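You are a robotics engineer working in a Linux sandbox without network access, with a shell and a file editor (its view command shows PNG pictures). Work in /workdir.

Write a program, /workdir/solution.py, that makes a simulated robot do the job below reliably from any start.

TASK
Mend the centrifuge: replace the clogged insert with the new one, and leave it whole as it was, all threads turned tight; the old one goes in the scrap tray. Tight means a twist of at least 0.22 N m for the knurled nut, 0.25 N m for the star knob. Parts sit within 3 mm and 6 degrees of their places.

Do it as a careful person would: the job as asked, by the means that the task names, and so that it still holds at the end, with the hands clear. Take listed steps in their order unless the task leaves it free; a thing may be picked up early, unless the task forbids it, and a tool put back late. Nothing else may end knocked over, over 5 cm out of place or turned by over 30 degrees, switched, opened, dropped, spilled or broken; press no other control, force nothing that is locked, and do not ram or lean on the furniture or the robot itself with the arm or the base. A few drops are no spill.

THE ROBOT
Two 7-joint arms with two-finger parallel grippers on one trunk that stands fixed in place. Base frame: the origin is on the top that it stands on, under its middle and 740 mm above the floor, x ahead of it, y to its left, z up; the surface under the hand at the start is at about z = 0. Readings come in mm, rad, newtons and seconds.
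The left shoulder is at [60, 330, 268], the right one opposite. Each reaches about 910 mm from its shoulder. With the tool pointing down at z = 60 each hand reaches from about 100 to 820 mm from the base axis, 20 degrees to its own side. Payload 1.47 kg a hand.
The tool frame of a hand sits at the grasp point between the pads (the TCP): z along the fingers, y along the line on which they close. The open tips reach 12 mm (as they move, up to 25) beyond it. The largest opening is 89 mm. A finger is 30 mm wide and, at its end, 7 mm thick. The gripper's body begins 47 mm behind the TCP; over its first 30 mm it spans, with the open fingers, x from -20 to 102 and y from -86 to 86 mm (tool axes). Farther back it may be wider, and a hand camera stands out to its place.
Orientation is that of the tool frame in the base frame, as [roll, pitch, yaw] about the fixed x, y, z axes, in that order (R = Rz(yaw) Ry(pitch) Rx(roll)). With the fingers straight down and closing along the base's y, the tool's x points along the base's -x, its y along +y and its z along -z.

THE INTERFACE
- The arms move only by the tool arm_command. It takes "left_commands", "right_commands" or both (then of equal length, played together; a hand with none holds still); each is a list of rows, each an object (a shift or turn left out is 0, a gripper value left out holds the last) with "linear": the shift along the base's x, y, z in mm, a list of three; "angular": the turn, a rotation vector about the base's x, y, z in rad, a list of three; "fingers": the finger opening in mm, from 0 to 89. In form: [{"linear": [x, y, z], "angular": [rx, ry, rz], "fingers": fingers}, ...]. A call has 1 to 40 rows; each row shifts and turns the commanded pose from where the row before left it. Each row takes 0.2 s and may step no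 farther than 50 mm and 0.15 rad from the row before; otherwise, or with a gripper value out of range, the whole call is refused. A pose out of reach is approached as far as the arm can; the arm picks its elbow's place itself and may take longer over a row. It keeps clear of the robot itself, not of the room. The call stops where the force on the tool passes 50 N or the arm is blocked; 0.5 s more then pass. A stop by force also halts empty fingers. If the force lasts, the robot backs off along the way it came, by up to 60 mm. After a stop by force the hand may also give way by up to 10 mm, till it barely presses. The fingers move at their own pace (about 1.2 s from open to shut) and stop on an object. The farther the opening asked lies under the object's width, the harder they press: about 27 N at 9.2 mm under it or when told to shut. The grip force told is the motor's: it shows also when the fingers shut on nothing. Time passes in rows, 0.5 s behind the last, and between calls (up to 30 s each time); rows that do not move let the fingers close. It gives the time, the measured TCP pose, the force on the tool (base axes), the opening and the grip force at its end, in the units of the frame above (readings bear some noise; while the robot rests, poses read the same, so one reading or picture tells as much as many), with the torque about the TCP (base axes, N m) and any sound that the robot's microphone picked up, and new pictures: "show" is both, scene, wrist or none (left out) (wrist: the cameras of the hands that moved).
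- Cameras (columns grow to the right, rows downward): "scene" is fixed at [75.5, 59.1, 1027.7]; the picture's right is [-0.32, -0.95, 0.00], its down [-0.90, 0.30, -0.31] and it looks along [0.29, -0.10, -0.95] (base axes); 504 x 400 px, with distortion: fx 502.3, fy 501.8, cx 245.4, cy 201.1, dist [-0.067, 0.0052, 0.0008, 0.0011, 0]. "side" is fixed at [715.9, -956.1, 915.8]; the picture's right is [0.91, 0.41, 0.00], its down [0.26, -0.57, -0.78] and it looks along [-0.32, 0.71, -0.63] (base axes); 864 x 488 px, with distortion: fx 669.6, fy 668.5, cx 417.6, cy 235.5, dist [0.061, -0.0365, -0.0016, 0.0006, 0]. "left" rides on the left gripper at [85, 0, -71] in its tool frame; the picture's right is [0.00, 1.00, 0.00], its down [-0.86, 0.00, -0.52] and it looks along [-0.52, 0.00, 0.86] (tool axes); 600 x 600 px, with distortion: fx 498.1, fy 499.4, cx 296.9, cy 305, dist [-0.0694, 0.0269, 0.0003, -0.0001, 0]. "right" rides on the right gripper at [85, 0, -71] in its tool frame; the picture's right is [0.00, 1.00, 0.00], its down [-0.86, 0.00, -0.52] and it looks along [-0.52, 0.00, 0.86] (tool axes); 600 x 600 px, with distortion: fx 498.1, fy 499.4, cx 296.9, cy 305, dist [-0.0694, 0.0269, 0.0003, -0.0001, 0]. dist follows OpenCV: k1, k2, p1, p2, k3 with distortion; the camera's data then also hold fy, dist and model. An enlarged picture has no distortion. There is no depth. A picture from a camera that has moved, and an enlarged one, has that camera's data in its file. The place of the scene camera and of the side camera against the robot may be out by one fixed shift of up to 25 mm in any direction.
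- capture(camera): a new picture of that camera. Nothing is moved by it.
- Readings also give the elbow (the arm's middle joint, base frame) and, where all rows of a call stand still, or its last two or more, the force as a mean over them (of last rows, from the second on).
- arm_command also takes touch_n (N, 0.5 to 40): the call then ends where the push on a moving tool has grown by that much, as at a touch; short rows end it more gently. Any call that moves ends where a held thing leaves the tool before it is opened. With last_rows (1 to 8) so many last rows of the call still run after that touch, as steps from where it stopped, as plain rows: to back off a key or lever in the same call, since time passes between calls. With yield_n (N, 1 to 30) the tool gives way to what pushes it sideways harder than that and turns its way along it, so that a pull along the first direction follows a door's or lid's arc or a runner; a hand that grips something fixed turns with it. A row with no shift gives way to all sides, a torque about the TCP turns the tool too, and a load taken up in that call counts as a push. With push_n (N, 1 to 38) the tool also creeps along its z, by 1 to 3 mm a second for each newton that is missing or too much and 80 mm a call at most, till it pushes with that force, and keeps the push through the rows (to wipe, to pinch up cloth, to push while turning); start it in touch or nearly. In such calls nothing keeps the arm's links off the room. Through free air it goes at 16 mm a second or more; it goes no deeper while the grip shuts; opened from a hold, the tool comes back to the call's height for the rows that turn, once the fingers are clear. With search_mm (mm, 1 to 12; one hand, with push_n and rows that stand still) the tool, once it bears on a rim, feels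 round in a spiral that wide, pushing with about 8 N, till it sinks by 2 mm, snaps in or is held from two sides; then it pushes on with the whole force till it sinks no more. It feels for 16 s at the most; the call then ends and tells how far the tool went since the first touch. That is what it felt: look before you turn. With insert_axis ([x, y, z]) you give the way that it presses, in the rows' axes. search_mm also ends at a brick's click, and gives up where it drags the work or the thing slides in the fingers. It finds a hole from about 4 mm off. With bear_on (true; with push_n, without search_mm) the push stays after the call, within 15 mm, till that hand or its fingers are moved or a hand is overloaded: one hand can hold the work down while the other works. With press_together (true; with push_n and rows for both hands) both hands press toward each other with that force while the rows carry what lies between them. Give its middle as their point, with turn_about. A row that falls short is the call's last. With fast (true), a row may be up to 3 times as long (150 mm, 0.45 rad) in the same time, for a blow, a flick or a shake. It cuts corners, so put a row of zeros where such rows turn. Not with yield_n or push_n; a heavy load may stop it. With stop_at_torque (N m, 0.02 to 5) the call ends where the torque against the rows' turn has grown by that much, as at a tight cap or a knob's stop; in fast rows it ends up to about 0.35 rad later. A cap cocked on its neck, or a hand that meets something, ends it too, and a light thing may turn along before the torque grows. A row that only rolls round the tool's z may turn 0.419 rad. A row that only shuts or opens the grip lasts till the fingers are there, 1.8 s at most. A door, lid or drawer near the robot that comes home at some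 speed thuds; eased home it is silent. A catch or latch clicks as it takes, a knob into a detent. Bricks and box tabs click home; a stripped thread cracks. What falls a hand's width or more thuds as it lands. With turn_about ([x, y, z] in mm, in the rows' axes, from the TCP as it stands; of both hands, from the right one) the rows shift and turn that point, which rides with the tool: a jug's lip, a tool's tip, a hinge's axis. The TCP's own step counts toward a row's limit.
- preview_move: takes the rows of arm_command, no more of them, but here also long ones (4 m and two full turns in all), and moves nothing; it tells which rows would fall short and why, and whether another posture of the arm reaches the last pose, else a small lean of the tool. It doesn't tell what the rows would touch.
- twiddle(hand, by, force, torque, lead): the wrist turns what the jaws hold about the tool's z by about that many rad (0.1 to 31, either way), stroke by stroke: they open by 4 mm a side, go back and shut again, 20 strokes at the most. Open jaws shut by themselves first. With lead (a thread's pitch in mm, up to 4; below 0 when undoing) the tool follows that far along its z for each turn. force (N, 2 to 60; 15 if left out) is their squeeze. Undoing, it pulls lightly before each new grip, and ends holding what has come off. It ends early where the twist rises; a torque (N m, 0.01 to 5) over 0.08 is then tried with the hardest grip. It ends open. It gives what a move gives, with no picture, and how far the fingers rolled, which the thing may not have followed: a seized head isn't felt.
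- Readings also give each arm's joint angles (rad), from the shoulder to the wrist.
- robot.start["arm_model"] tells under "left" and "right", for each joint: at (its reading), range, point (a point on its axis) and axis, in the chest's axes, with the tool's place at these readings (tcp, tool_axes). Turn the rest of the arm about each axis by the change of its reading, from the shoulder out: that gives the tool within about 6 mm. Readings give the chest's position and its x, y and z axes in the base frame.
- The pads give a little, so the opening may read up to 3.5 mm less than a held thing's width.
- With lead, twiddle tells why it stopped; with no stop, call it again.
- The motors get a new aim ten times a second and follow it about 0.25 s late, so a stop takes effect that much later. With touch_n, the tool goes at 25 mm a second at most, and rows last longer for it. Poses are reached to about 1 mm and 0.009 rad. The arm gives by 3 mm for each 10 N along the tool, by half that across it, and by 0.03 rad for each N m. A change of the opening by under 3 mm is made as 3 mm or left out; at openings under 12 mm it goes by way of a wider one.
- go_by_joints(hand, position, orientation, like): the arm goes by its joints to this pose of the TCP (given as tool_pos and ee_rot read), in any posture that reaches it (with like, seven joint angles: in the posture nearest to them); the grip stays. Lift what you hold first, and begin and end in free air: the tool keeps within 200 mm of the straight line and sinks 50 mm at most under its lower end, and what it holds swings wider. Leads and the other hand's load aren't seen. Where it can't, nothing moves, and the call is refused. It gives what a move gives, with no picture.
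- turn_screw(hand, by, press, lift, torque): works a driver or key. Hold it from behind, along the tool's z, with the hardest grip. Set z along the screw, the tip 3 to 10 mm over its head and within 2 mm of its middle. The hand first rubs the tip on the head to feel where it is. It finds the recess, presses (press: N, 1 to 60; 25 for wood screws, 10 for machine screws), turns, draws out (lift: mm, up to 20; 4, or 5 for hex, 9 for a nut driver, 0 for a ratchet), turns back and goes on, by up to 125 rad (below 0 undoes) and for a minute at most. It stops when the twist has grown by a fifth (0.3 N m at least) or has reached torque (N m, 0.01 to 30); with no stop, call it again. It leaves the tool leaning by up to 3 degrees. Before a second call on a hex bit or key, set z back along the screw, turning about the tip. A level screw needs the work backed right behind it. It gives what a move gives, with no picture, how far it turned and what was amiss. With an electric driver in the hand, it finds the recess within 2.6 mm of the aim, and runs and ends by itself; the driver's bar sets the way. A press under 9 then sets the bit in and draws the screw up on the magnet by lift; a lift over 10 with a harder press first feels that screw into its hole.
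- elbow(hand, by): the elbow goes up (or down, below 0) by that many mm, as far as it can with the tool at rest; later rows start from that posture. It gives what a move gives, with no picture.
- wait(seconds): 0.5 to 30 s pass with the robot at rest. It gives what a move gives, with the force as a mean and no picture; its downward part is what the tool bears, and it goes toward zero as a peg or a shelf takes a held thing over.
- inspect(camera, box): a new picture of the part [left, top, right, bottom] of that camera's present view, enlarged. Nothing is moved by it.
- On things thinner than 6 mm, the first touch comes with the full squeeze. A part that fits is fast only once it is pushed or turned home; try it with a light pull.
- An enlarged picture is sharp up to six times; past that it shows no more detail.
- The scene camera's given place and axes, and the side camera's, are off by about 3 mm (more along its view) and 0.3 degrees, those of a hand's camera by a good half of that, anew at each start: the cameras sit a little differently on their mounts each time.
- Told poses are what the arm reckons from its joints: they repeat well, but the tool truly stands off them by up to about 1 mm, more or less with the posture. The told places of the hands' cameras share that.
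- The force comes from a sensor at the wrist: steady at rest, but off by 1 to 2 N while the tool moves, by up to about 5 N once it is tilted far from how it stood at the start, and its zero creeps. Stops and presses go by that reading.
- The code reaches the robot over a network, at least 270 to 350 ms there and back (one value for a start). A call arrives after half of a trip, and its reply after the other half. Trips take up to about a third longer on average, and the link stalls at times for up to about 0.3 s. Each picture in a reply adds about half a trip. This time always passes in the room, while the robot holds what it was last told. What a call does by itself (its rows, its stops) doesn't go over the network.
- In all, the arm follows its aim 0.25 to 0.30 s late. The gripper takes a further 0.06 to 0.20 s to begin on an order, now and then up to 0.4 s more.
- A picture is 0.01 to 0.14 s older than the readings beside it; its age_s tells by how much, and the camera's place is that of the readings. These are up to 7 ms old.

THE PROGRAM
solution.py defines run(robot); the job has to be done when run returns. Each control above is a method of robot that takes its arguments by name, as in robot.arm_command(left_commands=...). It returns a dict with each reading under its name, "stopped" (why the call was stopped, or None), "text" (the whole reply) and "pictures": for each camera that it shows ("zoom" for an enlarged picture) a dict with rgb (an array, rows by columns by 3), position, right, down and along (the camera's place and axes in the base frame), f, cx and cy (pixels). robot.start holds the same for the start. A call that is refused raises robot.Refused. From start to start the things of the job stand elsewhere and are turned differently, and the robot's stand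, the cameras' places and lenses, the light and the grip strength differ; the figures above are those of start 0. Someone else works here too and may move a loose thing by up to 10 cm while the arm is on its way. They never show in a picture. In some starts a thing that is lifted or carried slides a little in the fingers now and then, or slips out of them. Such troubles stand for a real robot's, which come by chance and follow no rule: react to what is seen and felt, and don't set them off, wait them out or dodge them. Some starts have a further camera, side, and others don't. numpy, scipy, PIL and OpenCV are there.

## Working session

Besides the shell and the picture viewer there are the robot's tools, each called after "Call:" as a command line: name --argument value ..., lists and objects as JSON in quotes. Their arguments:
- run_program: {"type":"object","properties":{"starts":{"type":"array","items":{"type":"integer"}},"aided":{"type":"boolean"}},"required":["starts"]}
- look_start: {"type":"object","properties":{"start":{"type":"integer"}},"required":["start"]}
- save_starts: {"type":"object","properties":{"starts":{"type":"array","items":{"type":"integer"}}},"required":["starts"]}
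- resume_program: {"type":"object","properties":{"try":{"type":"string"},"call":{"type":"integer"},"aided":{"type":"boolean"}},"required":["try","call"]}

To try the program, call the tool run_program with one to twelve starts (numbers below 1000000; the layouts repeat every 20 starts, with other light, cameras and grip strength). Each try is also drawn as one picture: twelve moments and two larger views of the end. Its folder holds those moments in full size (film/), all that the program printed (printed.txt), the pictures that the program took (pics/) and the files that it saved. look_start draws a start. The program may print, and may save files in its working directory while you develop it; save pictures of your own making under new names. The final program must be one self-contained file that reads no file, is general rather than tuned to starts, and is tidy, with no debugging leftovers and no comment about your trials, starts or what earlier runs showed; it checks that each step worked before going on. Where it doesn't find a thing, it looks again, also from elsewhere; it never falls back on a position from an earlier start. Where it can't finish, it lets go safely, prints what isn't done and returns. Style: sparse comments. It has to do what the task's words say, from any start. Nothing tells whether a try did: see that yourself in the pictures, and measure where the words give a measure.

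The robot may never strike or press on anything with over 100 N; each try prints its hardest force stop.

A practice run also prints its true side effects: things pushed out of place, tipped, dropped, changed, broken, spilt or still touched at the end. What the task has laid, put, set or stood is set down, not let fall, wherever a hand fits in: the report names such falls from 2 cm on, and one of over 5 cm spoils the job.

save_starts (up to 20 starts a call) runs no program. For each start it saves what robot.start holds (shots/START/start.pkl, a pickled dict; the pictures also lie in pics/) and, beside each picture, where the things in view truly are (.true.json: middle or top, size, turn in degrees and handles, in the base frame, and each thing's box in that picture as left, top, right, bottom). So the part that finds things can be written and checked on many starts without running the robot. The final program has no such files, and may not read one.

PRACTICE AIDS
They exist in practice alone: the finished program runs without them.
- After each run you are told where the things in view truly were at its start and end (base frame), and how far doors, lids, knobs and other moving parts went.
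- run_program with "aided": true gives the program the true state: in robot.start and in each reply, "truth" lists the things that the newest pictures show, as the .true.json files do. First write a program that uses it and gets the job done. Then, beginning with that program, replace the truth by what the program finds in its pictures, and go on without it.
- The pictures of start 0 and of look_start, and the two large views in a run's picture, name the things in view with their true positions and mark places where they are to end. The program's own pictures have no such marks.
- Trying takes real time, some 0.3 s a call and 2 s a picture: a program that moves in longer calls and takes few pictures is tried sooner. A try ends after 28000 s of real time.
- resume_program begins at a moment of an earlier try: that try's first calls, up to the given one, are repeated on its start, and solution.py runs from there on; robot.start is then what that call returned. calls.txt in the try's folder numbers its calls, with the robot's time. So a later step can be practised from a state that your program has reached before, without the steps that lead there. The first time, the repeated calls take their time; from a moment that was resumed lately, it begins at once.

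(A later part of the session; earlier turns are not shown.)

```bash
cd /workdir; cat src/b_arm.py src/c_table.py
```

```text
# ---------------------------------------------------------------- arms

class Mishap(Exception):
    """A step went wrong; it may be tried again after a new look."""


class Failure(Exception):
    """The job cannot be carried on."""


def orient(azimuth, tilt=0.0):
    """Tool axes. The camera trails the azimuth; a tilt leans the fingers toward it, camera underneath."""
    return Rotation.from_euler("yz", [-tilt, azimuth], degrees=True).as_matrix() @ np.diag([-1.0, 1.0, -1.0])


def heading(degrees):
    angle = np.radians(degrees)
    return np.stack([np.cos(angle), np.sin(angle), 0 * angle], axis=-1)


def nearest(angle, to, period=360.0):
    return to + (angle - to + period / 2) % period - period / 2


def gripper_points(opening):
    """Points that fill out the gripper, its camera and the wrist, in tool axes."""
    tip, half = finger_reach(opening), opening / 2
    boxes = [(-15, 15, half + 13, tip - 42, tip), (-20, 20, half + 42, -80, tip - 42), (-36, 36, 45, -150, -80),
             (-58, -30, 25, -120, -83), (33, 85, 20, -120, -90), (69, 108, 24, -98, -82), (85, 98, 24, -80, -67),
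             (-48, 48, 48, -300, -150)]
    points = []
    for x0, x1, y, z0, z1 in boxes:
        steps = [np.linspace(a, b, int((b - a) / 12) + 2) for a, b in ((x0, x1), (-y, y), (z0, z1))]
        grid = np.stack(np.meshgrid(*steps), axis=-1).reshape(-1, 3)
        points.append(grid[((grid == grid.min(axis=0)) | (grid == grid.max(axis=0))).any(axis=1)])
    return np.vstack(points)


class Hand:
    def __init__(self, robot, side):
        self.robot, self.side = robot, side
        self.sign = 1 if side == "left" else -1
        self.shoulder = np.array([60.0, 330.0 * self.sign, 268.0])
        self.reading = robot.start
        self.mount = np.zeros(3)
        self.load = self.hold = self.grasp = None
        self.azimuth = self.neutral(self.position) + self.wrist
        self.resync()

    def read(self, name):
        return np.array(self.reading[f"{self.side}_{name}"], float)

    @property
    def position(self):
        return self.read("tool_pos")

    @property
    def axes(self):
        return Rotation.from_euler("xyz", self.read("ee_rot")).as_matrix()

    @property
    def opening(self):
        return float(self.read("opening"))

    @property
    def pull(self):
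        return -self.read("contact_force")[2]

    @property
    def twist(self):
        return self.read("ft_torque")[2]

    @property
    def wrist(self):
        """The last joint's angle, counted like the azimuth."""
        return self.sign * np.degrees(self.read("joint angles")[6])

    @property
    def carried(self):
        """Where the held part is, by the last look at it."""
        return Pose(self.position + self.axes @ self.hold.foot, self.axes @ self.hold.axes)

    def carry(self, part, pose):
        self.load, self.hold = part, Pose((pose.foot - self.position) @ self.axes, self.axes.T @ pose.axes)

    def bearing(self, point):
        return np.degrees(np.arctan2(point[..., 1] - self.shoulder[1], point[..., 0] - self.shoulder[0]))

    def neutral(self, point):
        """The azimuth that has the wrist in mid-range."""
        return self.bearing(point) + 180 * self.sign

    def reaches(self, tcp, azimuth, tilt):
        along = heading(azimuth) * np.sin(np.radians(tilt)) - UP * np.cos(np.radians(tilt))
        way = tcp - 247 * along - self.shoulder
        lengthwise = (way * along).sum(axis=-1)
        across = np.sqrt((way ** 2).sum(axis=-1) - lengthwise ** 2)
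        return (np.hypot(across - 76, lengthwise) < 615) & (np.hypot(way[..., 0], way[..., 1]) > 170)

    def points(self, opening=None):
        """The gripper and its load, in tool axes."""
        points = gripper_points(self.opening if opening is None else opening)
        if self.load:
            shape = self.load.shape
            hull = [r * heading(a) + z * UP for a in range(0, 360, 20) for r in (shape.radius, shape.radius / 2)
                    for z in (0, shape.height)]
            points = np.vstack([points, self.hold.place(np.array(hull))])
        return points

    def resync(self):
        axes = self.axes
        self.azimuth = nearest(np.degrees(np.arctan2(-axes[0, 1], axes[1, 1])), self.azimuth)
        self.tilt = np.degrees(np.arctan2(-axes[2, 0], -axes[2, 2]))
        self.aim = axes

    def send(self, rows, **options):
        """Plays rows; tells whether all of them ran."""
        for i in range(0, len(rows), 40):
            self.reading = self.robot.arm_command(**{f"{self.side}_commands": rows[i:i + 40]}, **options)
            if self.reading["stopped"]:
                break
        if self.load and self.opening < self.load.width - 6:
            part, self.load = self.load, None
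            part.pose = self.carried
            self.azimuth = self.neutral(self.position) + self.wrist
            self.resync()
            raise Mishap(f"the {part.name} slipped out of the fingers")
        return not self.reading["stopped"]

    def rows(self, poses, step=45.0, turn=8.0):
        rows, last, aim = [], np.r_[self.position, self.azimuth, self.tilt], self.aim
        for pose in poses:
            way = np.r_[pose] - last
            count = int(max(np.linalg.norm(way[:3]) / step, np.hypot(*way[3:]) / turn)) + 1
            for i in range(1, count + 1):
                axes = orient(*(last + way * i / count)[3:])
                vector = Rotation.from_matrix(axes @ aim.T).as_rotvec()
                rows.append({"linear": (way[:3] / count).tolist(), "angular": vector.tolist()})
                aim = axes
            last = last + way
        return rows

    def can_follow(self, poses):
        rows = self.rows(poses[:1] + poses[:0:-max(len(poses) // 12, 1)][::-1], 400, 60)
        return "every row is in reach" in self.robot.preview_move(**{f"{self.side}_commands": rows})["text"]

    def follow(self, poses, fingers=None, step=45.0):
        """Goes through poses of (position, azimuth, tilt) in free air."""
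        rows = self.rows(poses, step)
        if fingers is not None:
            rows[0]["fingers"] = fingers
        done = self.send(rows + [{}])
        goal, self.azimuth, self.tilt = poses[-1]
        self.aim = orient(self.azimuth, self.tilt)
        astray = Rotation.from_matrix(self.axes @ self.aim.T).magnitude()
        if not done or astray > 0.04 or np.linalg.norm(self.position - goal) > 8:
            self.azimuth = self.neutral(self.position) + self.wrist
            self.resync()
            raise Mishap(f"the {self.side} arm did not arrive")

    def go(self, goal, step=45.0):
        self.follow([(goal, self.azimuth, self.tilt)], step=step)

    def settle(self, goal):
        for slack in (0.6, 0.9):
            if np.linalg.norm(self.position - goal) > slack:
                self.go(goal, 10)

    def feel(self, z, force, slow=()):
        """Goes straight to height z unless it touches something; it creeps through the height bands in slow."""
        here, sign = self.position[2], np.sign(z - self.position[2])
        rows = []
        while sign * (z - here) > 0.05:
            ahead = [sign * ((low if sign > 0 else high) - here) for low, high in slow]
            creep = any(low - 0.1 <= here <= high + 0.1 for low, high in slow)
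            length = min([1.5 if creep else 20.0, abs(z - here)] + [a for a in ahead if a > 0.1])
            rows.append({"linear": [0, 0, sign * length]})
            here += sign * length
        return self.send(rows, touch_n=force) if rows else True

    def roll(self, degrees, rise=0.0, pace=23.0, **options):
        """Turns about the upright while rising by so much; tells whether it got to the end."""
        if abs(degrees) < 1:
            return True
        count = int(abs(degrees) / pace) + 1
        row = {"linear": [0, 0, rise / count], "angular": [0, 0, np.radians(degrees / count)]}
        start = self.wrist
        try:
            done = self.send([row] * count, **options)
        except self.robot.Refused:
            if pace <= 8:
                raise
            return self.roll(degrees, rise, 8.0, **options)
        if not done:
            yaw = np.degrees(np.arctan2(-self.axes[0, 1], self.axes[1, 1]))
            degrees = nearest(yaw, self.azimuth + self.wrist - start) - self.azimuth
        self.azimuth += degrees
        self.aim = spin(degrees) @ self.aim
        return done

    def rest(self):
        self.send([{}] * 3)

    def fingers(self, opening):
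        self.send([{"fingers": float(opening)}])

    def close_on(self, part, pose):
        self.fingers(0)
        if not part.width - 3.5 < self.opening < part.width + (8 if part.shape is KNOB else 2.5):
            raise Mishap(f"the fingers missed the {part.name}")
        self.carry(part, pose)

    def release(self, opening):
        self.load = None
        self.fingers(opening)

    def look(self):
        picture = self.robot.capture(camera=self.side)["pictures"][self.side]
        return View(picture, self.position, self.axes, self.opening, self.mount)


# ---------------------------------------------------------------- the table

@dataclass(frozen=True)
class Grasp:
    """The TCP stands height above the part's foot and back short of its axis."""
    height: float
    opening: float
    tilt: float = 0.0
    back: float = 0.0

    def tcp(self, foot, azimuth):
        return foot + self.height * UP - self.back * heading(azimuth)

    def room(self, foot, azimuth):
        """The underside of the open gripper."""
        return self.tcp(foot, azimuth) + underside(gripper_points(self.opening) @ orient(azimuth, self.tilt).T)


@dataclass(eq=False)
class Part:
    name: str
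    shape: Lathe
    seat: float
    width: float
    grasp: Grasp
    top_grasp: Grasp = None
    torque: float = 0.0
    pose: Pose = None


def make_parts():
    """The stack from the top down, then the new insert."""
    slant, top = Grasp(35.7, 89, 45, 5.7), Grasp(38, 89)
    return [Part("star knob", KNOB, KNOB_SEAT, 42.4, Grasp(27, 72), torque=0.25),
            Part("outer cover", COVER, COVER_SEAT, 42, Grasp(153, 68)),
            Part("thrust collar", COLLAR, 135, 29, Grasp(26.6, 55)),
            Part("knurled nut", NUT, 122, 37, Grasp(27, 60), torque=0.22),
            Part("rotor cover", BOWL, 38, 36, Grasp(103, 60)),
            Part("separator cone", CONE, 85, 30, Grasp(40.4, 55, 45, 6.8), Grasp(38.5, 55)),
            Part("clogged insert", INSERT, 40, 64, slant, top),
            Part("new insert", INSERT, 40, 64, slant, top)]


class Relief:
    """Heights above the table on a grid, and how far things stay clear of them."""
    CELL, CORNER, SIZE = 5.0, np.array([-250.0, -950.0]), (250, 380)
    XY = CORNER + CELL * np.stack(np.meshgrid(*map(np.arange, SIZE), indexing="ij"), axis=-1)

    def __init__(self, heights=None):
        self.heights = np.zeros(self.SIZE) if heights is None else heights.copy()
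        self.levels = self.distances = None

    @classmethod
    def cells(cls, points):
        index = np.clip((points[..., :2] - cls.CORNER) / cls.CELL + 0.5, 0, np.array(cls.SIZE) - 1).astype(np.int32)
        return index[..., 0], index[..., 1]

    @classmethod
    def within(cls, centre, radius):
        return np.hypot(cls.XY[..., 0] - centre[0], cls.XY[..., 1] - centre[1]) <= radius

    def lift(self, where, height):
        self.heights[where] = np.maximum(self.heights[where], height)

    def clearance(self, points):
        """Level distance from a set of points to whatever stands as high as they do."""
        if self.levels is None:
            self.levels = np.unique(self.heights[self.heights > 0])
            self.distances = np.array([cv2.distanceTransform(np.uint8(self.heights < level), cv2.DIST_L2, 5)
                                       for level in self.levels] + [np.full(self.SIZE, 200, np.float32)]) * self.CELL
        return self.distances[(np.searchsorted(self.levels, points[..., 2] - 2), *self.cells(points))].min(axis=-1)


def underside(points):
    """Keeps the lowest point of each small column."""
    points = points[np.argsort(points[:, 2])]
    return points[np.unique(np.round(points[:, :2] / 12), axis=0, return_index=True)[1]]


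def turned(points, azimuths):
    c, s = heading(azimuths)[..., :1], heading(azimuths)[..., 1:2]
    return np.stack([c * points[:, 0] - s * points[:, 1], s * points[:, 0] + c * points[:, 1], 0 * c + points[:, 2]], -1)


class Table:
    """What is known of the things on the table."""
    TALL, POSTS = 290.0, ((0, 0, 75), (60, 330, 85), (60, -330, 85))

    def __init__(self, parts):
        self.parts, self.axis, self.tray = parts, None, None
        self.fixed = np.zeros(Relief.SIZE)
        self.colour = None

    def bare(self, view):
        """The pixels that show the table's top."""
        warmth, green = view.warmth - self.colour[0], view.green - self.colour[1]
        return (warmth > -0.05 - 0.32 * abs(self.colour[0])) & (warmth < 0.35) & (np.abs(green) < 0.07)

    def chart(self, views):
        """Takes whatever hides the table's top, and is no known thing, for a tall obstacle."""
        self.colour = [np.median(np.concatenate([getattr(view, k)[~view.covered] for view in views]))
                       for k in ("warmth", "green")]
        floor = np.dstack([Relief.XY, np.zeros(Relief.SIZE)])
        seen, bare, known = np.zeros((3, *Relief.SIZE), bool)
        things = [(part.shape, part.pose) for part in self.parts if part.pose] + [(TRAY, self.tray)]
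        for view in views:
            row, col, shown = view.lookup(floor)
            seen |= shown
            bare |= shown & self.bare(view)[row, col]
            for shape, pose in things:
                known |= shown & view.outline_mask(view.edges_of(shape, pose, 6)[0], 7)[row, col]
        stand = Relief.within(self.axis, 108)
        strange = cv2.morphologyEx(np.uint8(seen & ~bare & ~known & ~stand), cv2.MORPH_OPEN, np.ones((3, 3), np.uint8))
        loose = np.any([Relief.within(part.pose.foot, part.shape.radius + 8) for part in self.parts
                        if part.pose and not self.on_spindle(part.pose)] + [~seen], axis=0)
        relief = Relief()
        relief.lift(~seen, 60)
        relief.lift(strange > 0, self.TALL)
        relief.lift(stand & ~bare & ~loose, 12)
        relief.lift(Relief.within(self.axis, 78) & ~bare & ~loose, 26)
        self.fixed = relief.heights

    def on_spindle(self, pose):
        return gap(pose.foot, self.axis) < 12 and pose.foot[2] > 20

    def in_tray(self, pose):
        return np.abs(self.tray.own(pose.place(20 * UP))[:2]).max() < TRAY.half - 20 and pose.foot[2] < 40

    def blanked(self, view, skip):
        """The view without the known parts, so that they are not taken for another."""
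        for part in self.parts:
            if part.pose and part not in skip:
                view = view.without(part.shape, part.pose)
        return view

    def relief(self, skip=(), stray=0.0, spindle=True, posts=True):
        """stray widens the loose things, which someone may have moved."""
        relief = Relief(self.fixed)
        if not spindle and self.axis is not None:
            relief.heights[Relief.within(self.axis, 108)] = 0
        elif self.axis is not None:
            relief.lift(Relief.within(self.axis, 54), 40)
            relief.lift(Relief.within(self.axis, 13), SPINDLE_TIP)
        for x, y, radius in self.POSTS:
            if posts:
                relief.lift(Relief.within((x, y), radius), 600)
        if self.tray:
            out = np.abs((Relief.XY - self.tray.foot[:2]) @ self.tray.axes[:2, :2]).max(axis=-1) - TRAY.half
            relief.lift((out < 2 + stray) & (out > -6 - stray), TRAY.height)
        for part in self.parts:
            if part.pose and part not in skip and (spindle or not self.on_spindle(part.pose)):
                pose, shape = part.pose, part.shape
                ends = pose.place(np.linspace(0, shape.height, 4)[:, None] * UP)
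                top = ends[:, 2].max() + shape.radius * np.sin(np.radians(pose.lean))
                for end in ends:
                    relief.lift(Relief.within(end, shape.radius + 2 + (0 if self.on_spindle(pose) else stray)), round(top))
        return relief

    def route(self, hand, goal, azimuth, tilt, opening=None):
        """Poses that lead up, round the shoulder and to above goal; None if a post is in the way."""
        start = hand.position
        far = [gap(p, hand.shoulder) for p in (start, goal)]
        bearing = [hand.bearing(p) for p in (start, goal)]
        roll = [hand.azimuth - bearing[0], azimuth - bearing[1]]
        s = np.linspace(0, 1, 200)
        tilts = np.interp(s, [0, 1], [hand.tilt, tilt])
        if abs(roll[1] - roll[0]) > 70 and max(hand.tilt, tilt) > 10:
            tilts = np.interp(s, [0, 0.3, 0.7, 1], [hand.tilt, 0, 0, tilt])
            roll = np.interp(s, [0.15 * (hand.tilt > 10), 1 - 0.15 * (tilt > 10)], roll)
        else:
            roll = np.interp(s, [0, 1], roll)
        bearing = np.interp(s, [0, 1], bearing)
        path = np.c_[(hand.shoulder + np.interp(s, [0, 1], far)[:, None] * heading(bearing))[:, :2], bearing + roll, tilts]
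        effort = np.r_[0, np.cumsum(np.hypot(*np.diff(path[:, :2], axis=0).T).clip(1e-6) / 40
                                    + np.hypot(*np.diff(path[:, 2:], axis=0).T) / 7.5)]
        marks = np.linspace(0, effort[-1], int(effort[-1]) + 2)
        path = np.stack([np.interp(marks, effort, column) for column in path.T], axis=1)
        points = hand.points(opening)
        swept = np.array([at(pose, 0) + points @ orient(*pose[2:]).T for pose in path])
        for x, y, radius in self.POSTS:
            if y * hand.sign <= 0 and np.hypot(swept[1:, :, 0] - x, swept[1:, :, 1] - y).min() < radius - 10:
                return None
        relief = self.relief([hand.load], stray=100, posts=False)
        relief.heights[Relief.within(hand.shoulder, 130)] = 0
        heights = cv2.dilate(relief.heights, np.ones((5, 5), np.uint8))[Relief.cells(swept)]
        need = maximum_filter1d((heights + 18 - swept[..., 2]).max(axis=1), 5)
        need = np.maximum(need, np.linspace(start[2], goal[2], len(path)))
        levels = np.minimum(np.maximum.accumulate(need), np.maximum.accumulate(need[::-1])[::-1])
        poses = [(at(pose, z), *pose[2:]) for pose, z in zip(path, levels)]
        return poses if levels[0] > start[2] + 0.5 else poses[1:]

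    def stances(self, hand, feet, grasp, relief):
        """For each foot: azimuths to work from, and a mark for each that is below zero where it won't do."""
        rolls = np.arange(-150, 151, 15.0)
        awkward = np.abs(np.abs(rolls) - 100) / 8 if grasp.tilt else np.abs(rolls) / 30
        azimuths = hand.neutral(feet)[:, None] + rolls
        tcp = grasp.tcp(feet[:, None], azimuths)
        points = underside(gripper_points(grasp.opening) @ orient(0, grasp.tilt).T)
        clear = np.stack([relief.clearance(tcp[:, k, None] + turned(points, azimuths[:, k]))
                          for k in range(len(rolls))], axis=1)
        usable = (clear >= 8) & hand.reaches(tcp, azimuths, grasp.tilt) & hand.reaches(tcp + 130 * UP, azimuths, grasp.tilt)
        return azimuths, np.where(usable, 20 + np.minimum(clear, 40) - awkward, -1)

    def azimuths(self, hand, foot, grasp, relief):
        azimuths, marks = self.stances(hand, foot[None], grasp, relief)
        return [azimuths[0, k] for k in np.argsort(-marks[0]) if marks[0, k] > 0]

    def free_spots(self, part, uses, needed, relief):
        """Places to stand a part, best first, where each (hand, grasp) in uses can get at it."""
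        feet = np.array([(x, y, 0.0) for x in np.arange(100, 700, 25) for y in np.arange(-750, 600, 25)])
        room = relief.clearance(feet[:, None]) - part.shape.radius
        good = room > 35
        for points in needed:
            low = points[points[:, 2] < part.shape.height + 20]
            if len(low):
                good &= np.linalg.norm(feet[:, None, :2] - low[:, :2], axis=2).min(axis=1) > part.shape.radius + 25
        for hand, _ in uses:
            good &= np.abs(np.hypot(*(feet - hand.shoulder)[:, :2].T) - 440) < 190
        feet, room = feet[good], room[good]
        marks = np.minimum(room, 70) - 0.12 * np.hypot(*(feet - self.axis)[:, :2].T)
        marks += 0.25 * np.minimum(relief.clearance(feet[:, None] + 200 * UP), 160)
        for hand, grasp in uses:
            best = self.stances(hand, feet, grasp, relief)[1].max(axis=1)
            marks += np.where(best > 0, best, -1e6) - 0.15 * np.maximum(np.hypot(*(feet - hand.shoulder)[:, :2].T) - 500, 0)
        return [feet[k] for k in np.argsort(-marks) if marks[k] > -1e5]
```

```bash
cd /workdir; cat src/d_job.py
```

```text
# ---------------------------------------------------------------- the job

class Job:
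    SURE, FOUND = 0.4, 0.55
    SURVEY = ((330, 230), (380, 0), (430, -250), (400, -480))
    ELSEWHERE = ((230, 80), (520, 120), (260, -180), (580, -380), (250, 330), (280, -620))

    def __init__(self, robot):
        self.hand, self.helper = Hand(robot, "right"), Hand(robot, "left")
        self.parts = make_parts()
        *self.stack, self.old, self.new = self.parts
        self.cone = self.stack[-1]
        self.table = Table(self.parts)
        self.rooms, self.seats, self.stance = {}, {}, {}
        self.steps = ([("take off", self.park, part) for part in self.stack] + [("scrap", self.scrap, self.old)]
                      + [("fit", self.install, part) for part in [self.new] + self.stack[::-1]])

    def run(self):
        self.stow(self.helper)
        self.survey()
        self.plan()
        while self.steps:
            self.persist(*self.steps[0][1:])
            self.steps.pop(0)
        self.stow(self.hand)

    def persist(self, step, part):
        for attempt in range(8):
            try:
                if attempt:
                    self.recover(part)
                return step(part)
            except Mishap as trouble:
                print(f"{trouble}; looking again")
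        raise Failure(f"the {part.name} could not be handled")

    def give_up(self):
        """Puts down whatever is held and takes the hands away."""
        for hand in (self.hand, self.helper):
            with suppress(Mishap, Failure):
                self.back_off(hand)
                if hand.load:
                    self.stand(hand, [(hand, hand.grasp)])
            with suppress(Mishap, Failure):
                if hand.load:
                    hand.feel(0, 5)
                    hand.release(hand.grasp.opening)
                self.stow(hand)

    # ---- getting about

    def travel(self, hand, stances, tilt, hover=0.0, opening=None):
        """Goes to above the first (tcp, azimuth) that the arm can get to, and returns that azimuth."""
        for tcp, azimuth in stances[:12]:
            poses = self.table.route(hand, tcp + hover * UP, azimuth, tilt, opening)
            if poses and hand.can_follow(poses + [(tcp, azimuth, tilt)]):
                hand.follow(poses, opening)
                return azimuth
        return None

    def stow(self, hand):
        bearing = 70.0 if hand is self.helper else -25.0
        goal = at(hand.shoulder + 430 * heading(bearing), 420)
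        roll = np.clip(hand.azimuth - hand.neutral(hand.position), -140, 140)
        if gap(hand.position, goal) > 20 and self.travel(
                hand, [(goal, hand.neutral(goal) + r) for r in (roll, roll / 2, 0)], 0.0) is None:
            raise Failure(f"the {hand.side} arm cannot be put aside")

    def overlook(self, xy):
        """A picture straight down on a place."""
        hand, point = self.hand, at(xy, 0)
        far = np.clip(gap(point, hand.shoulder) - 36, 250, 590)
        goals = [at(hand.shoulder + r * heading(hand.bearing(point)), 420) for r in (far, (far + 420) / 2, 420)]
        opening = None if hand.load else 89
        if self.travel(hand, [(goal, hand.neutral(goal)) for goal in goals], -31.0, opening=opening) is None:
            raise Mishap("no view of the table can be reached")
        hand.rest()
        view = hand.look()
        return view.without(hand.load.shape, hand.carried) if hand.load else view

    def over_spindle(self, part, foot, hover):
        hand, grasp = self.hand, part.grasp
        relief = self.table.relief([part], spindle=False)
        azimuths = self.table.azimuths(hand, at(foot, part.seat), grasp, relief) if grasp.tilt else [hand.neutral(foot)]
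        azimuths.sort(key=lambda azimuth: abs(azimuth - self.stance.get(grasp.tilt, azimuth)))
        azimuth = self.travel(hand, [(grasp.tcp(at(foot, part.seat), a), a) for a in azimuths], grasp.tilt, hover,
                              None if hand.load else grasp.opening)
        if azimuth is None:
            raise Mishap(f"there is no way to the spindle for the {part.name}")
        self.stance[grasp.tilt] = azimuth

    def back_off(self, hand):
        """Lifts the hand out of whatever it was at; lets go of a part that is stuck."""
        if hand.grasp and not hand.load:
            hand.fingers(hand.grasp.opening)
        if hand.position[2] < 380 and not hand.feel(hand.position[2] + 25, 15) and hand.load:
            hand.load.pose = hand.carried
            hand.release(hand.grasp.opening)

    # ---- finding things

    def survey(self):
        hand, table = self.hand, self.table
        views, knobs = [], []
        for spots in (self.SURVEY, self.ELSEWHERE):
            for spot in spots:
                views.append(self.overlook(spot))
                knobs.append(self.find_knob(views[-1]))
            knob = max(knobs, key=lambda pose: pose.support)
            self.set_axis(knob)
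            table.tray, self.new.pose = self.find_tray(views), self.find_upright(views, self.new, 0.72)
            if knob.support > 0.5 and table.tray and self.new.pose:
                break
        else:
            raise Failure("the centrifuge, the new insert and the scrap tray were not all found")
        table.chart(views)
        self.over_spindle(self.stack[0], table.axis, 55)
        middle, round_about = hand.azimuth - hand.wrist, []
        hand.go(at(table.axis, 250))
        for turn in (-120, 0, 120):
            hand.roll(middle + turn - hand.azimuth)
            hand.rest()
            round_about.append(hand.look())
        knob = calibrate(round_about, knob)
        if knob.support < self.SURE:
            raise Failure("the star knob does not show on the centrifuge")
        self.set_axis(knob)

    def set_axis(self, knob):
        self.table.axis = at(knob.foot, 0)
        for part in self.stack + [self.old]:
            part.pose = upright(at(knob.foot, part.seat), knob.yaw)

    @staticmethod
    def find_knob(view):
        """The knob, where it sits on the outer cover."""
        fits = []
        for cover in sweep(view, COVER, upright(at(view.eye, COVER_SEAT)), 300, 3):
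            knob = match([view], KNOB, upright(at(cover.foot, KNOB_SEAT)), 8, count=1)
            cover = refine([view.without(KNOB, knob)], COVER, cover)
            fits.append(replace(knob, support=min(knob.support, cover.support) * (gap(knob.foot, cover.foot) < 5)))
        return max(fits, key=lambda pose: pose.support)

    def find_tray(self, views):
        fits = []
        for view in views:
            yellow = (view.green - np.median(view.green) > 0.22) & (view.warmth > np.median(view.warmth)) & ~view.covered
            count, _, stats, middles = cv2.connectedComponentsWithStats(np.uint8(yellow))
            if count > 1 and stats[1:, 4].max() > 4000:
                middle = view.on_level(middles[1 + stats[1:, 4].argmax()], 15)[0]
                fit = match([view], TRAY, upright(at(middle, 0)), 45)
                fits.append(replace(fit, support=fit.support * min(1, 0.3 + support(view, TRAY, fit)[1])))
        return max([fit for fit in fits if fit.support > self.FOUND], key=lambda pose: pose.support, default=None)

    def find_upright(self, views, part, least):
        fits = [match([self.table.blanked(view, [part, self.hand.load])], part.shape, upright(at(view.eye, 0)), 320, count=4)
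                for view in views]
        return max([fit for fit in fits if fit.support > least], key=lambda pose: pose.support, default=None)

    def find_on_spindle(self, part):
        axis, half = self.table.axis, (SPINDLE_TIP - part.seat) / 2
        self.over_spindle(part, axis, SPINDLE_TIP + 60 - part.seat - part.grasp.height)
        pose = match([self.hand.look()], part.shape, upright(at(axis, part.seat + half)), half + 2, "xyz",
                     np.array([UP, 0.03 * self.hand.axes[:, 1]]))
        if pose.support > self.FOUND and gap(pose.foot, axis) < 6 and pose.foot[2] > part.seat - 3:
            return pose
        return None

    def search(self, part):
        table, last = self.table, part.pose
        if gap(last.foot, table.axis) < 60 and not self.hand.load:
            part.pose = replace(last, foot=at(table.axis, min(last.foot[2], SPINDLE_TIP)))
            part.pose = self.find_on_spindle(part)
            if part.pose:
                return
        part.pose = None
        try:
            for spot in (last.foot, *self.SURVEY, *self.ELSEWHERE):
                part.pose = self.find_upright([self.overlook(spot)], part, self.FOUND)
                if part.pose:
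                    part.pose.foot[2] = TRAY.floor * table.in_tray(part.pose)
                    return
            raise Failure(f"the {part.name} is lost")
        finally:
            part.pose = part.pose or last

    def sight(self, hand, part, reach, free="xy"):
        """Looks for a part close to where it should be."""
        pose = match([hand.look()], part.shape, part.pose, reach, free)
        if pose.support < self.SURE or np.linalg.norm(pose.foot - part.pose.foot) > reach + 4:
            raise Mishap(f"the {part.name} is not where it was")
        part.pose = pose
        return pose

    def sight_load(self, hand):
        """Measures how the part sits in the fingers; tells whether it showed."""
        expected = hand.carried
        pose = match([hand.look()], hand.load.shape, expected, 7, "xyz", hand.axes.T[[0, 2]])
        shown = pose.support > self.SURE and np.linalg.norm(pose.foot - expected.foot) < 14
        if shown:
            hand.carry(hand.load, pose)
        return shown

    def recover(self, part):
        """Gets the hands clear and brings the places of the things round about up to date."""
        hand, table = self.hand, self.table
        for arm in (hand, self.helper):
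            self.back_off(arm)
        if self.helper.load:
            self.stand(self.helper, [(self.helper, self.helper.grasp), (hand, part.grasp)])
        self.stow(self.helper)
        near = hand.position if hand.load else part.pose.foot
        if not hand.load:
            self.search(part)
        view = self.overlook(near)
        table.tray = self.find_tray([view]) or table.tray
        for other in self.parts:
            if other is not part and not table.on_spindle(other.pose) and gap(other.pose.foot, view.eye) < 170:
                shown = table.blanked(view, [other, hand.load])
                if (support(shown, other.shape, other.pose)[1] > 0.7
                        and match([shown], other.shape, other.pose, 5).support < self.SURE):
                    self.search(other)

    # ---- planning

    def plan(self):
        """Keeps room free for the slanted grasps, before anything is put down."""
        hand, table, cone, slant = self.hand, self.table, self.cone, self.new.grasp
        stripped = table.relief(self.stack + [self.old])
        for key, foot, relief in ((None, self.old.pose.foot, table.relief(spindle=False)),
                                  (self.old, at(table.tray.foot, TRAY.floor), stripped),
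                                  (self.new, self.new.pose.foot, table.relief(self.parts))):
            self.rooms[key] = [slant.room(foot, a) for a in table.azimuths(hand, foot, slant, relief)[:2]]
        for spot in self.spots(cone, [(hand, cone.grasp)], stripped)[:1]:
            room = cone.grasp.room(spot, table.azimuths(hand, spot, cone.grasp, stripped)[0])
            self.rooms[cone] = [np.vstack([room, spot + cone.shape.radius * heading(np.arange(0, 360, 30))])]

    def spots(self, part, uses, relief):
        """Free places for a part that spare as much of the planned room as can be."""
        for count in (2, 1, 0):
            needed = [room for key, rooms in self.rooms.items() if key is not part for room in rooms[:count]]
            spots = self.table.free_spots(part, uses, needed, relief)
            if spots:
                return spots
        return []

    # ---- taking and putting

    def pick_up(self, hand, part, grasp):
        """Takes a part that stands on the table; tells whether there was a way to it."""
        foot = part.pose.foot
        azimuths = self.table.azimuths(hand, foot, grasp, self.table.relief([part]))
        if part.shape is KNOB:
            azimuths = [nearest(part.pose.yaw, azimuth, 60) for azimuth in azimuths]
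        hover = part.shape.height + 45 - grasp.height + (0 if grasp.tilt else 10)
        azimuth = self.travel(hand, [(grasp.tcp(foot, a), a) for a in azimuths], grasp.tilt, hover, grasp.opening)
        if azimuth is None:
            return False
        hand.grasp = grasp
        if not hand.feel(foot[2] + grasp.height + hover, 6):
            raise Mishap(f"something stands in the way to the {part.name}")
        pose = self.sight(hand, part, 15)
        if part.shape is KNOB:
            hand.roll(nearest(pose.yaw, azimuth, 60) - azimuth)
        tcp = grasp.tcp(pose.foot, azimuth)
        hand.settle(at(tcp, hand.position[2]))
        if not hand.feel(tcp[2], 5):
            raise Mishap(f"the fingers met something at the {part.name}")
        hand.settle(grasp.tcp(self.sight(hand, part, 5).foot, azimuth))
        hand.close_on(part, part.pose)
        hand.go(hand.position + 20 * UP, 10)
        return True

    def set_down(self, hand, spots, relief):
        """Stands the held part on the first spot that can be reached."""
        part, grasp = hand.load, hand.grasp
        for spot in spots:
            stances = [(grasp.tcp(spot, a), a) for a in self.table.azimuths(hand, spot, grasp, relief)]
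            if self.travel(hand, stances[:12 // len(spots) + 2], grasp.tilt, 45) is not None:
                break
        else:
            raise Mishap(f"there is no way to put the {part.name} down")
        self.sight_load(hand)
        touch = hand.position[2] - (hand.carried.foot[2] - spot[2])
        hand.feel(touch - 5, 4, [(touch - 6, touch + 8)])
        if hand.position[2] > touch + 4:
            self.sight_load(hand)
            if hand.carried.foot[2] > spot[2] + 4:
                raise Mishap(f"something is under the {part.name}")
        part.pose = upright(at(hand.carried.foot, spot[2]), hand.carried.yaw)
        hand.release(grasp.opening)
        self.sight(hand, part, 6)
        hand.go(hand.position + (part.shape.height + 40 - grasp.height) * UP, 20)

    def stand(self, hand, uses):
        relief = self.table.relief([hand.load])
        spots = self.spots(hand.load, uses, relief)
        if not spots:
            raise Failure(f"there is no room for the {hand.load.name}")
        self.set_down(hand, spots[:4], relief)

    def take_off(self, part):
        """Lifts the topmost part off the spindle."""
        hand, grasp, foot = self.hand, part.grasp, part.pose.foot
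        self.over_spindle(part, foot, SPINDLE_TIP + 35 - part.seat - grasp.height + 25 * bool(grasp.tilt))
        hand.grasp = grasp
        tcp = grasp.tcp(foot, hand.azimuth)
        hand.settle(at(tcp, hand.position[2]))
        if not hand.feel(tcp[2], 6):
            raise Mishap(f"the fingers met something at the {part.name}")
        seen = self.sight(hand, part, 4, "xyz")
        part.pose = replace(seen, foot=at(seen.foot if grasp.tilt else self.table.axis, foot[2]))
        hand.settle(grasp.tcp(part.pose.foot, hand.azimuth))
        if part.torque:
            self.unscrew(part)
        else:
            hand.close_on(part, part.pose)
        if grasp.tilt:
            self.sight_load(hand)
            self.seats.setdefault(part.shape, hand.carried.foot)
        if not hand.feel(hand.position[2] + 10, 14):
            raise Mishap(f"the {part.name} does not come off")
        hand.go(hand.position + (SPINDLE_TIP + 20 - hand.carried.foot[2]) * UP, 20)
        self.sight_load(hand)

    def put_on(self, part):
        """Lowers the held part over the spindle until it rests."""
        hand = self.hand
        seat = self.seats.get(part.shape, self.table.axis)
        self.over_spindle(part, seat, SPINDLE_TIP + 20 - part.seat)
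        hand.settle(hand.position + at(seat, SPINDLE_TIP + 15) - hand.carried.foot)
        self.sight_load(hand)
        hand.settle(hand.position + at(seat, SPINDLE_TIP + 15) - hand.carried.foot)
        above = hand.position[2] - hand.carried.foot[2]
        rest = part.seat + (11 if part.shape is KNOB else 9 if part.torque else 0)
        inner = {COVER: 120, BOWL: 70, CONE: 11}.get(part.shape, 0)
        bands = [(z + above - 5, z + above + 6) for z in (SPINDLE_TIP - inner, SPINDLE_STEP - inner, rest)]
        centre = hand.position
        offsets = [r * heading(a) for r, n in ((1.3, 6), (2.8, 10)) for a in np.arange(n) * 360 / n]
        for offset in offsets:
            hand.feel(rest + above - 5, 5, bands)
            if hand.carried.foot[2] < rest + (4 if part.torque else 2.5):
                part.pose = replace(hand.carried, foot=at(self.table.axis, hand.carried.foot[2]))
                return
            z = hand.position[2]
            bands.append((z - 5, z + 6))
            hand.go(hand.position + 3 * UP)
            hand.settle(at(centre + offset, z + 3))
        hand.go(at(centre, SPINDLE_TIP + 20 + above), 20)
        raise Mishap(f"the {part.name} does not go down over the spindle")

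    # ---- threads

    def stroke_ends(self, part):
        """The lowest and highest azimuth for a grip that the wrist allows."""
        middle = self.hand.azimuth - self.hand.wrist
        if part.shape is not KNOB:
            return middle - 150, middle + 150
        return nearest(part.pose.yaw, middle - 128, 60), nearest(part.pose.yaw, middle + 128, 60)

    def is_threaded(self):
        """Tries the held part with a light pull."""
        hand, z = self.hand, self.hand.position[2]
        hand.send([{"linear": [0, 0, 3.5]}, {}])
        caught = hand.position[2] < z + 1.4
        hand.send([{"linear": [0, 0, -3.5]}])
        return caught

    def unscrew(self, part):
        hand = self.hand
        for _ in range(16):
            low, high = self.stroke_ends(part)
            hand.roll(low - hand.azimuth)
            hand.close_on(part, part.pose)
            if not hand.roll(high - low, PITCH * (high - low) / 360):
                raise Mishap(f"the {part.name} does not turn")
            part.pose = hand.carried
            if part.pose.foot[2] > part.seat + 6.5 and not self.is_threaded():
                return
            hand.release(part.grasp.opening)
        raise Mishap(f"the {part.name} does not come off its thread")

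    def start_thread(self, part):
        hand = self.hand
        for _ in range(4):
            hand.go(hand.position + 2 * UP)
            low, high = self.stroke_ends(part)
            hand.roll(high - hand.azimuth)
            hand.feel(hand.position[2] - 8, 3, [(0, 400)])
            hand.roll(low - high, pace=12, push_n=4, stop_at_torque=0.15)
            hand.send([{"linear": [0, 0, 1.2]}])
            part.pose = hand.carried
            if self.is_threaded():
                return
        raise Mishap(f"the {part.name} does not take its thread")

    def tighten(self, part, idle):
        """Turns on in small steps while the twist grows; tells whether the part got tight."""
        hand, twists = self.hand, []
        for _ in range(20):
            hand.rest()
            twists.append(hand.twist - idle)
            if len(twists) > 1 and np.mean(twists[-2:]) > part.torque + 0.1:
                return True
            if hand.wrist < -158 or len(twists) > 3 and np.mean(twists[-3:]) < 0.08:
                break
            hand.roll(-2)
        return False

    def screw_down(self, part):
        hand = self.hand
        for _ in range(16):
            hand.release(part.grasp.opening)
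            low, high = self.stroke_ends(part)
            hand.roll(high - hand.azimuth)
            hand.settle(part.grasp.tcp(at(self.table.axis, part.pose.foot[2]), 0))
            idle = hand.twist
            hand.close_on(part, part.pose)
            while hand.azimuth > low + 2:
                turn, near = low - hand.azimuth, hand.carried.foot[2] < part.seat + 3.5
                if hand.roll(turn, PITCH * turn / 360, 4 if near else 23, stop_at_torque=0.12):
                    break
                if self.tighten(part, idle):
                    part.pose = hand.carried
                    return
            part.pose = hand.carried
        raise Mishap(f"the {part.name} does not get tight")

    # ---- the steps

    def park(self, part):
        hand = self.hand
        if not hand.load and self.table.on_spindle(part.pose):
            self.take_off(part)
        if hand.load:
            self.stand(hand, [(hand, part.grasp)])

    def scrap(self, part):
        hand, table = self.hand, self.table
        if not hand.load:
            if table.in_tray(part.pose):
                return
            if table.on_spindle(part.pose):
                self.take_off(part)
            elif not self.pick_up(hand, part, part.top_grasp):
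                raise Mishap(f"there is no way to the {part.name}")
        self.set_down(hand, [at(table.tray.foot, TRAY.floor)], table.relief([part]))
        table.tray = self.find_tray([self.overlook(table.tray.foot)]) or table.tray
        if not table.in_tray(part.pose):
            raise Mishap(f"the {part.name} is not in the tray")

    def shift(self, part):
        """Stands a part somewhere that leaves room for its own grasp."""
        grasp = part.top_grasp or part.grasp
        for hand in (self.hand, self.helper):
            relief, uses = self.table.relief([part]), [(hand, grasp), (self.hand, part.grasp)]
            if not self.table.azimuths(hand, part.pose.foot, grasp, relief) or not self.spots(part, uses, relief):
                continue
            if hand is self.helper:
                self.stow(self.hand)
            moved = self.pick_up(hand, part, grasp)
            if moved:
                self.stand(hand, uses)
            self.stow(self.helper)
            if moved:
                return
        raise Mishap(f"there is no way to the {part.name}")

    def fetch(self, part):
        """Gets a part into the hand, held the way it goes on the spindle."""
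        hand = self.hand
        if hand.load and hand.grasp is not part.grasp:
            self.stand(hand, [(hand, hand.grasp), (hand, part.grasp)])
        if hand.load:
            return
        if self.table.on_spindle(part.pose):
            self.take_off(part)
        elif not self.pick_up(hand, part, part.grasp):
            self.shift(part)
            if not self.pick_up(hand, part, part.grasp):
                raise Mishap(f"there is no way to the {part.name}")

    def install(self, part):
        hand = self.hand
        if not hand.load and not part.torque and self.table.on_spindle(part.pose) and part.pose.foot[2] < part.seat + 2:
            return
        self.fetch(part)
        self.put_on(part)
        if part.torque:
            self.start_thread(part)
            self.screw_down(part)
        hand.release(part.grasp.opening)
        part.pose = upright(at(self.table.axis, part.seat), part.pose.yaw)
        if abs(self.sight(hand, part, 4, "xyz").foot[2] - part.seat) > 2.5:
            raise Mishap(f"the {part.name} is not home")
        part.pose = upright(at(self.table.axis, part.seat), part.pose.yaw)
        hand.go(at(hand.position, max(SPINDLE_TIP + 45, hand.position[2] + 25)), 30)


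def run(robot):
    job = Job(robot)
    try:
        job.run()
        print("The centrifuge is mended.")
    except (Failure, Mishap, robot.Refused) as trouble:
        print(f"Stopped: {trouble}. Not done:", ", ".join(f"{verb} the {part.name}" for verb, _, part in job.steps))
        job.give_up()
```

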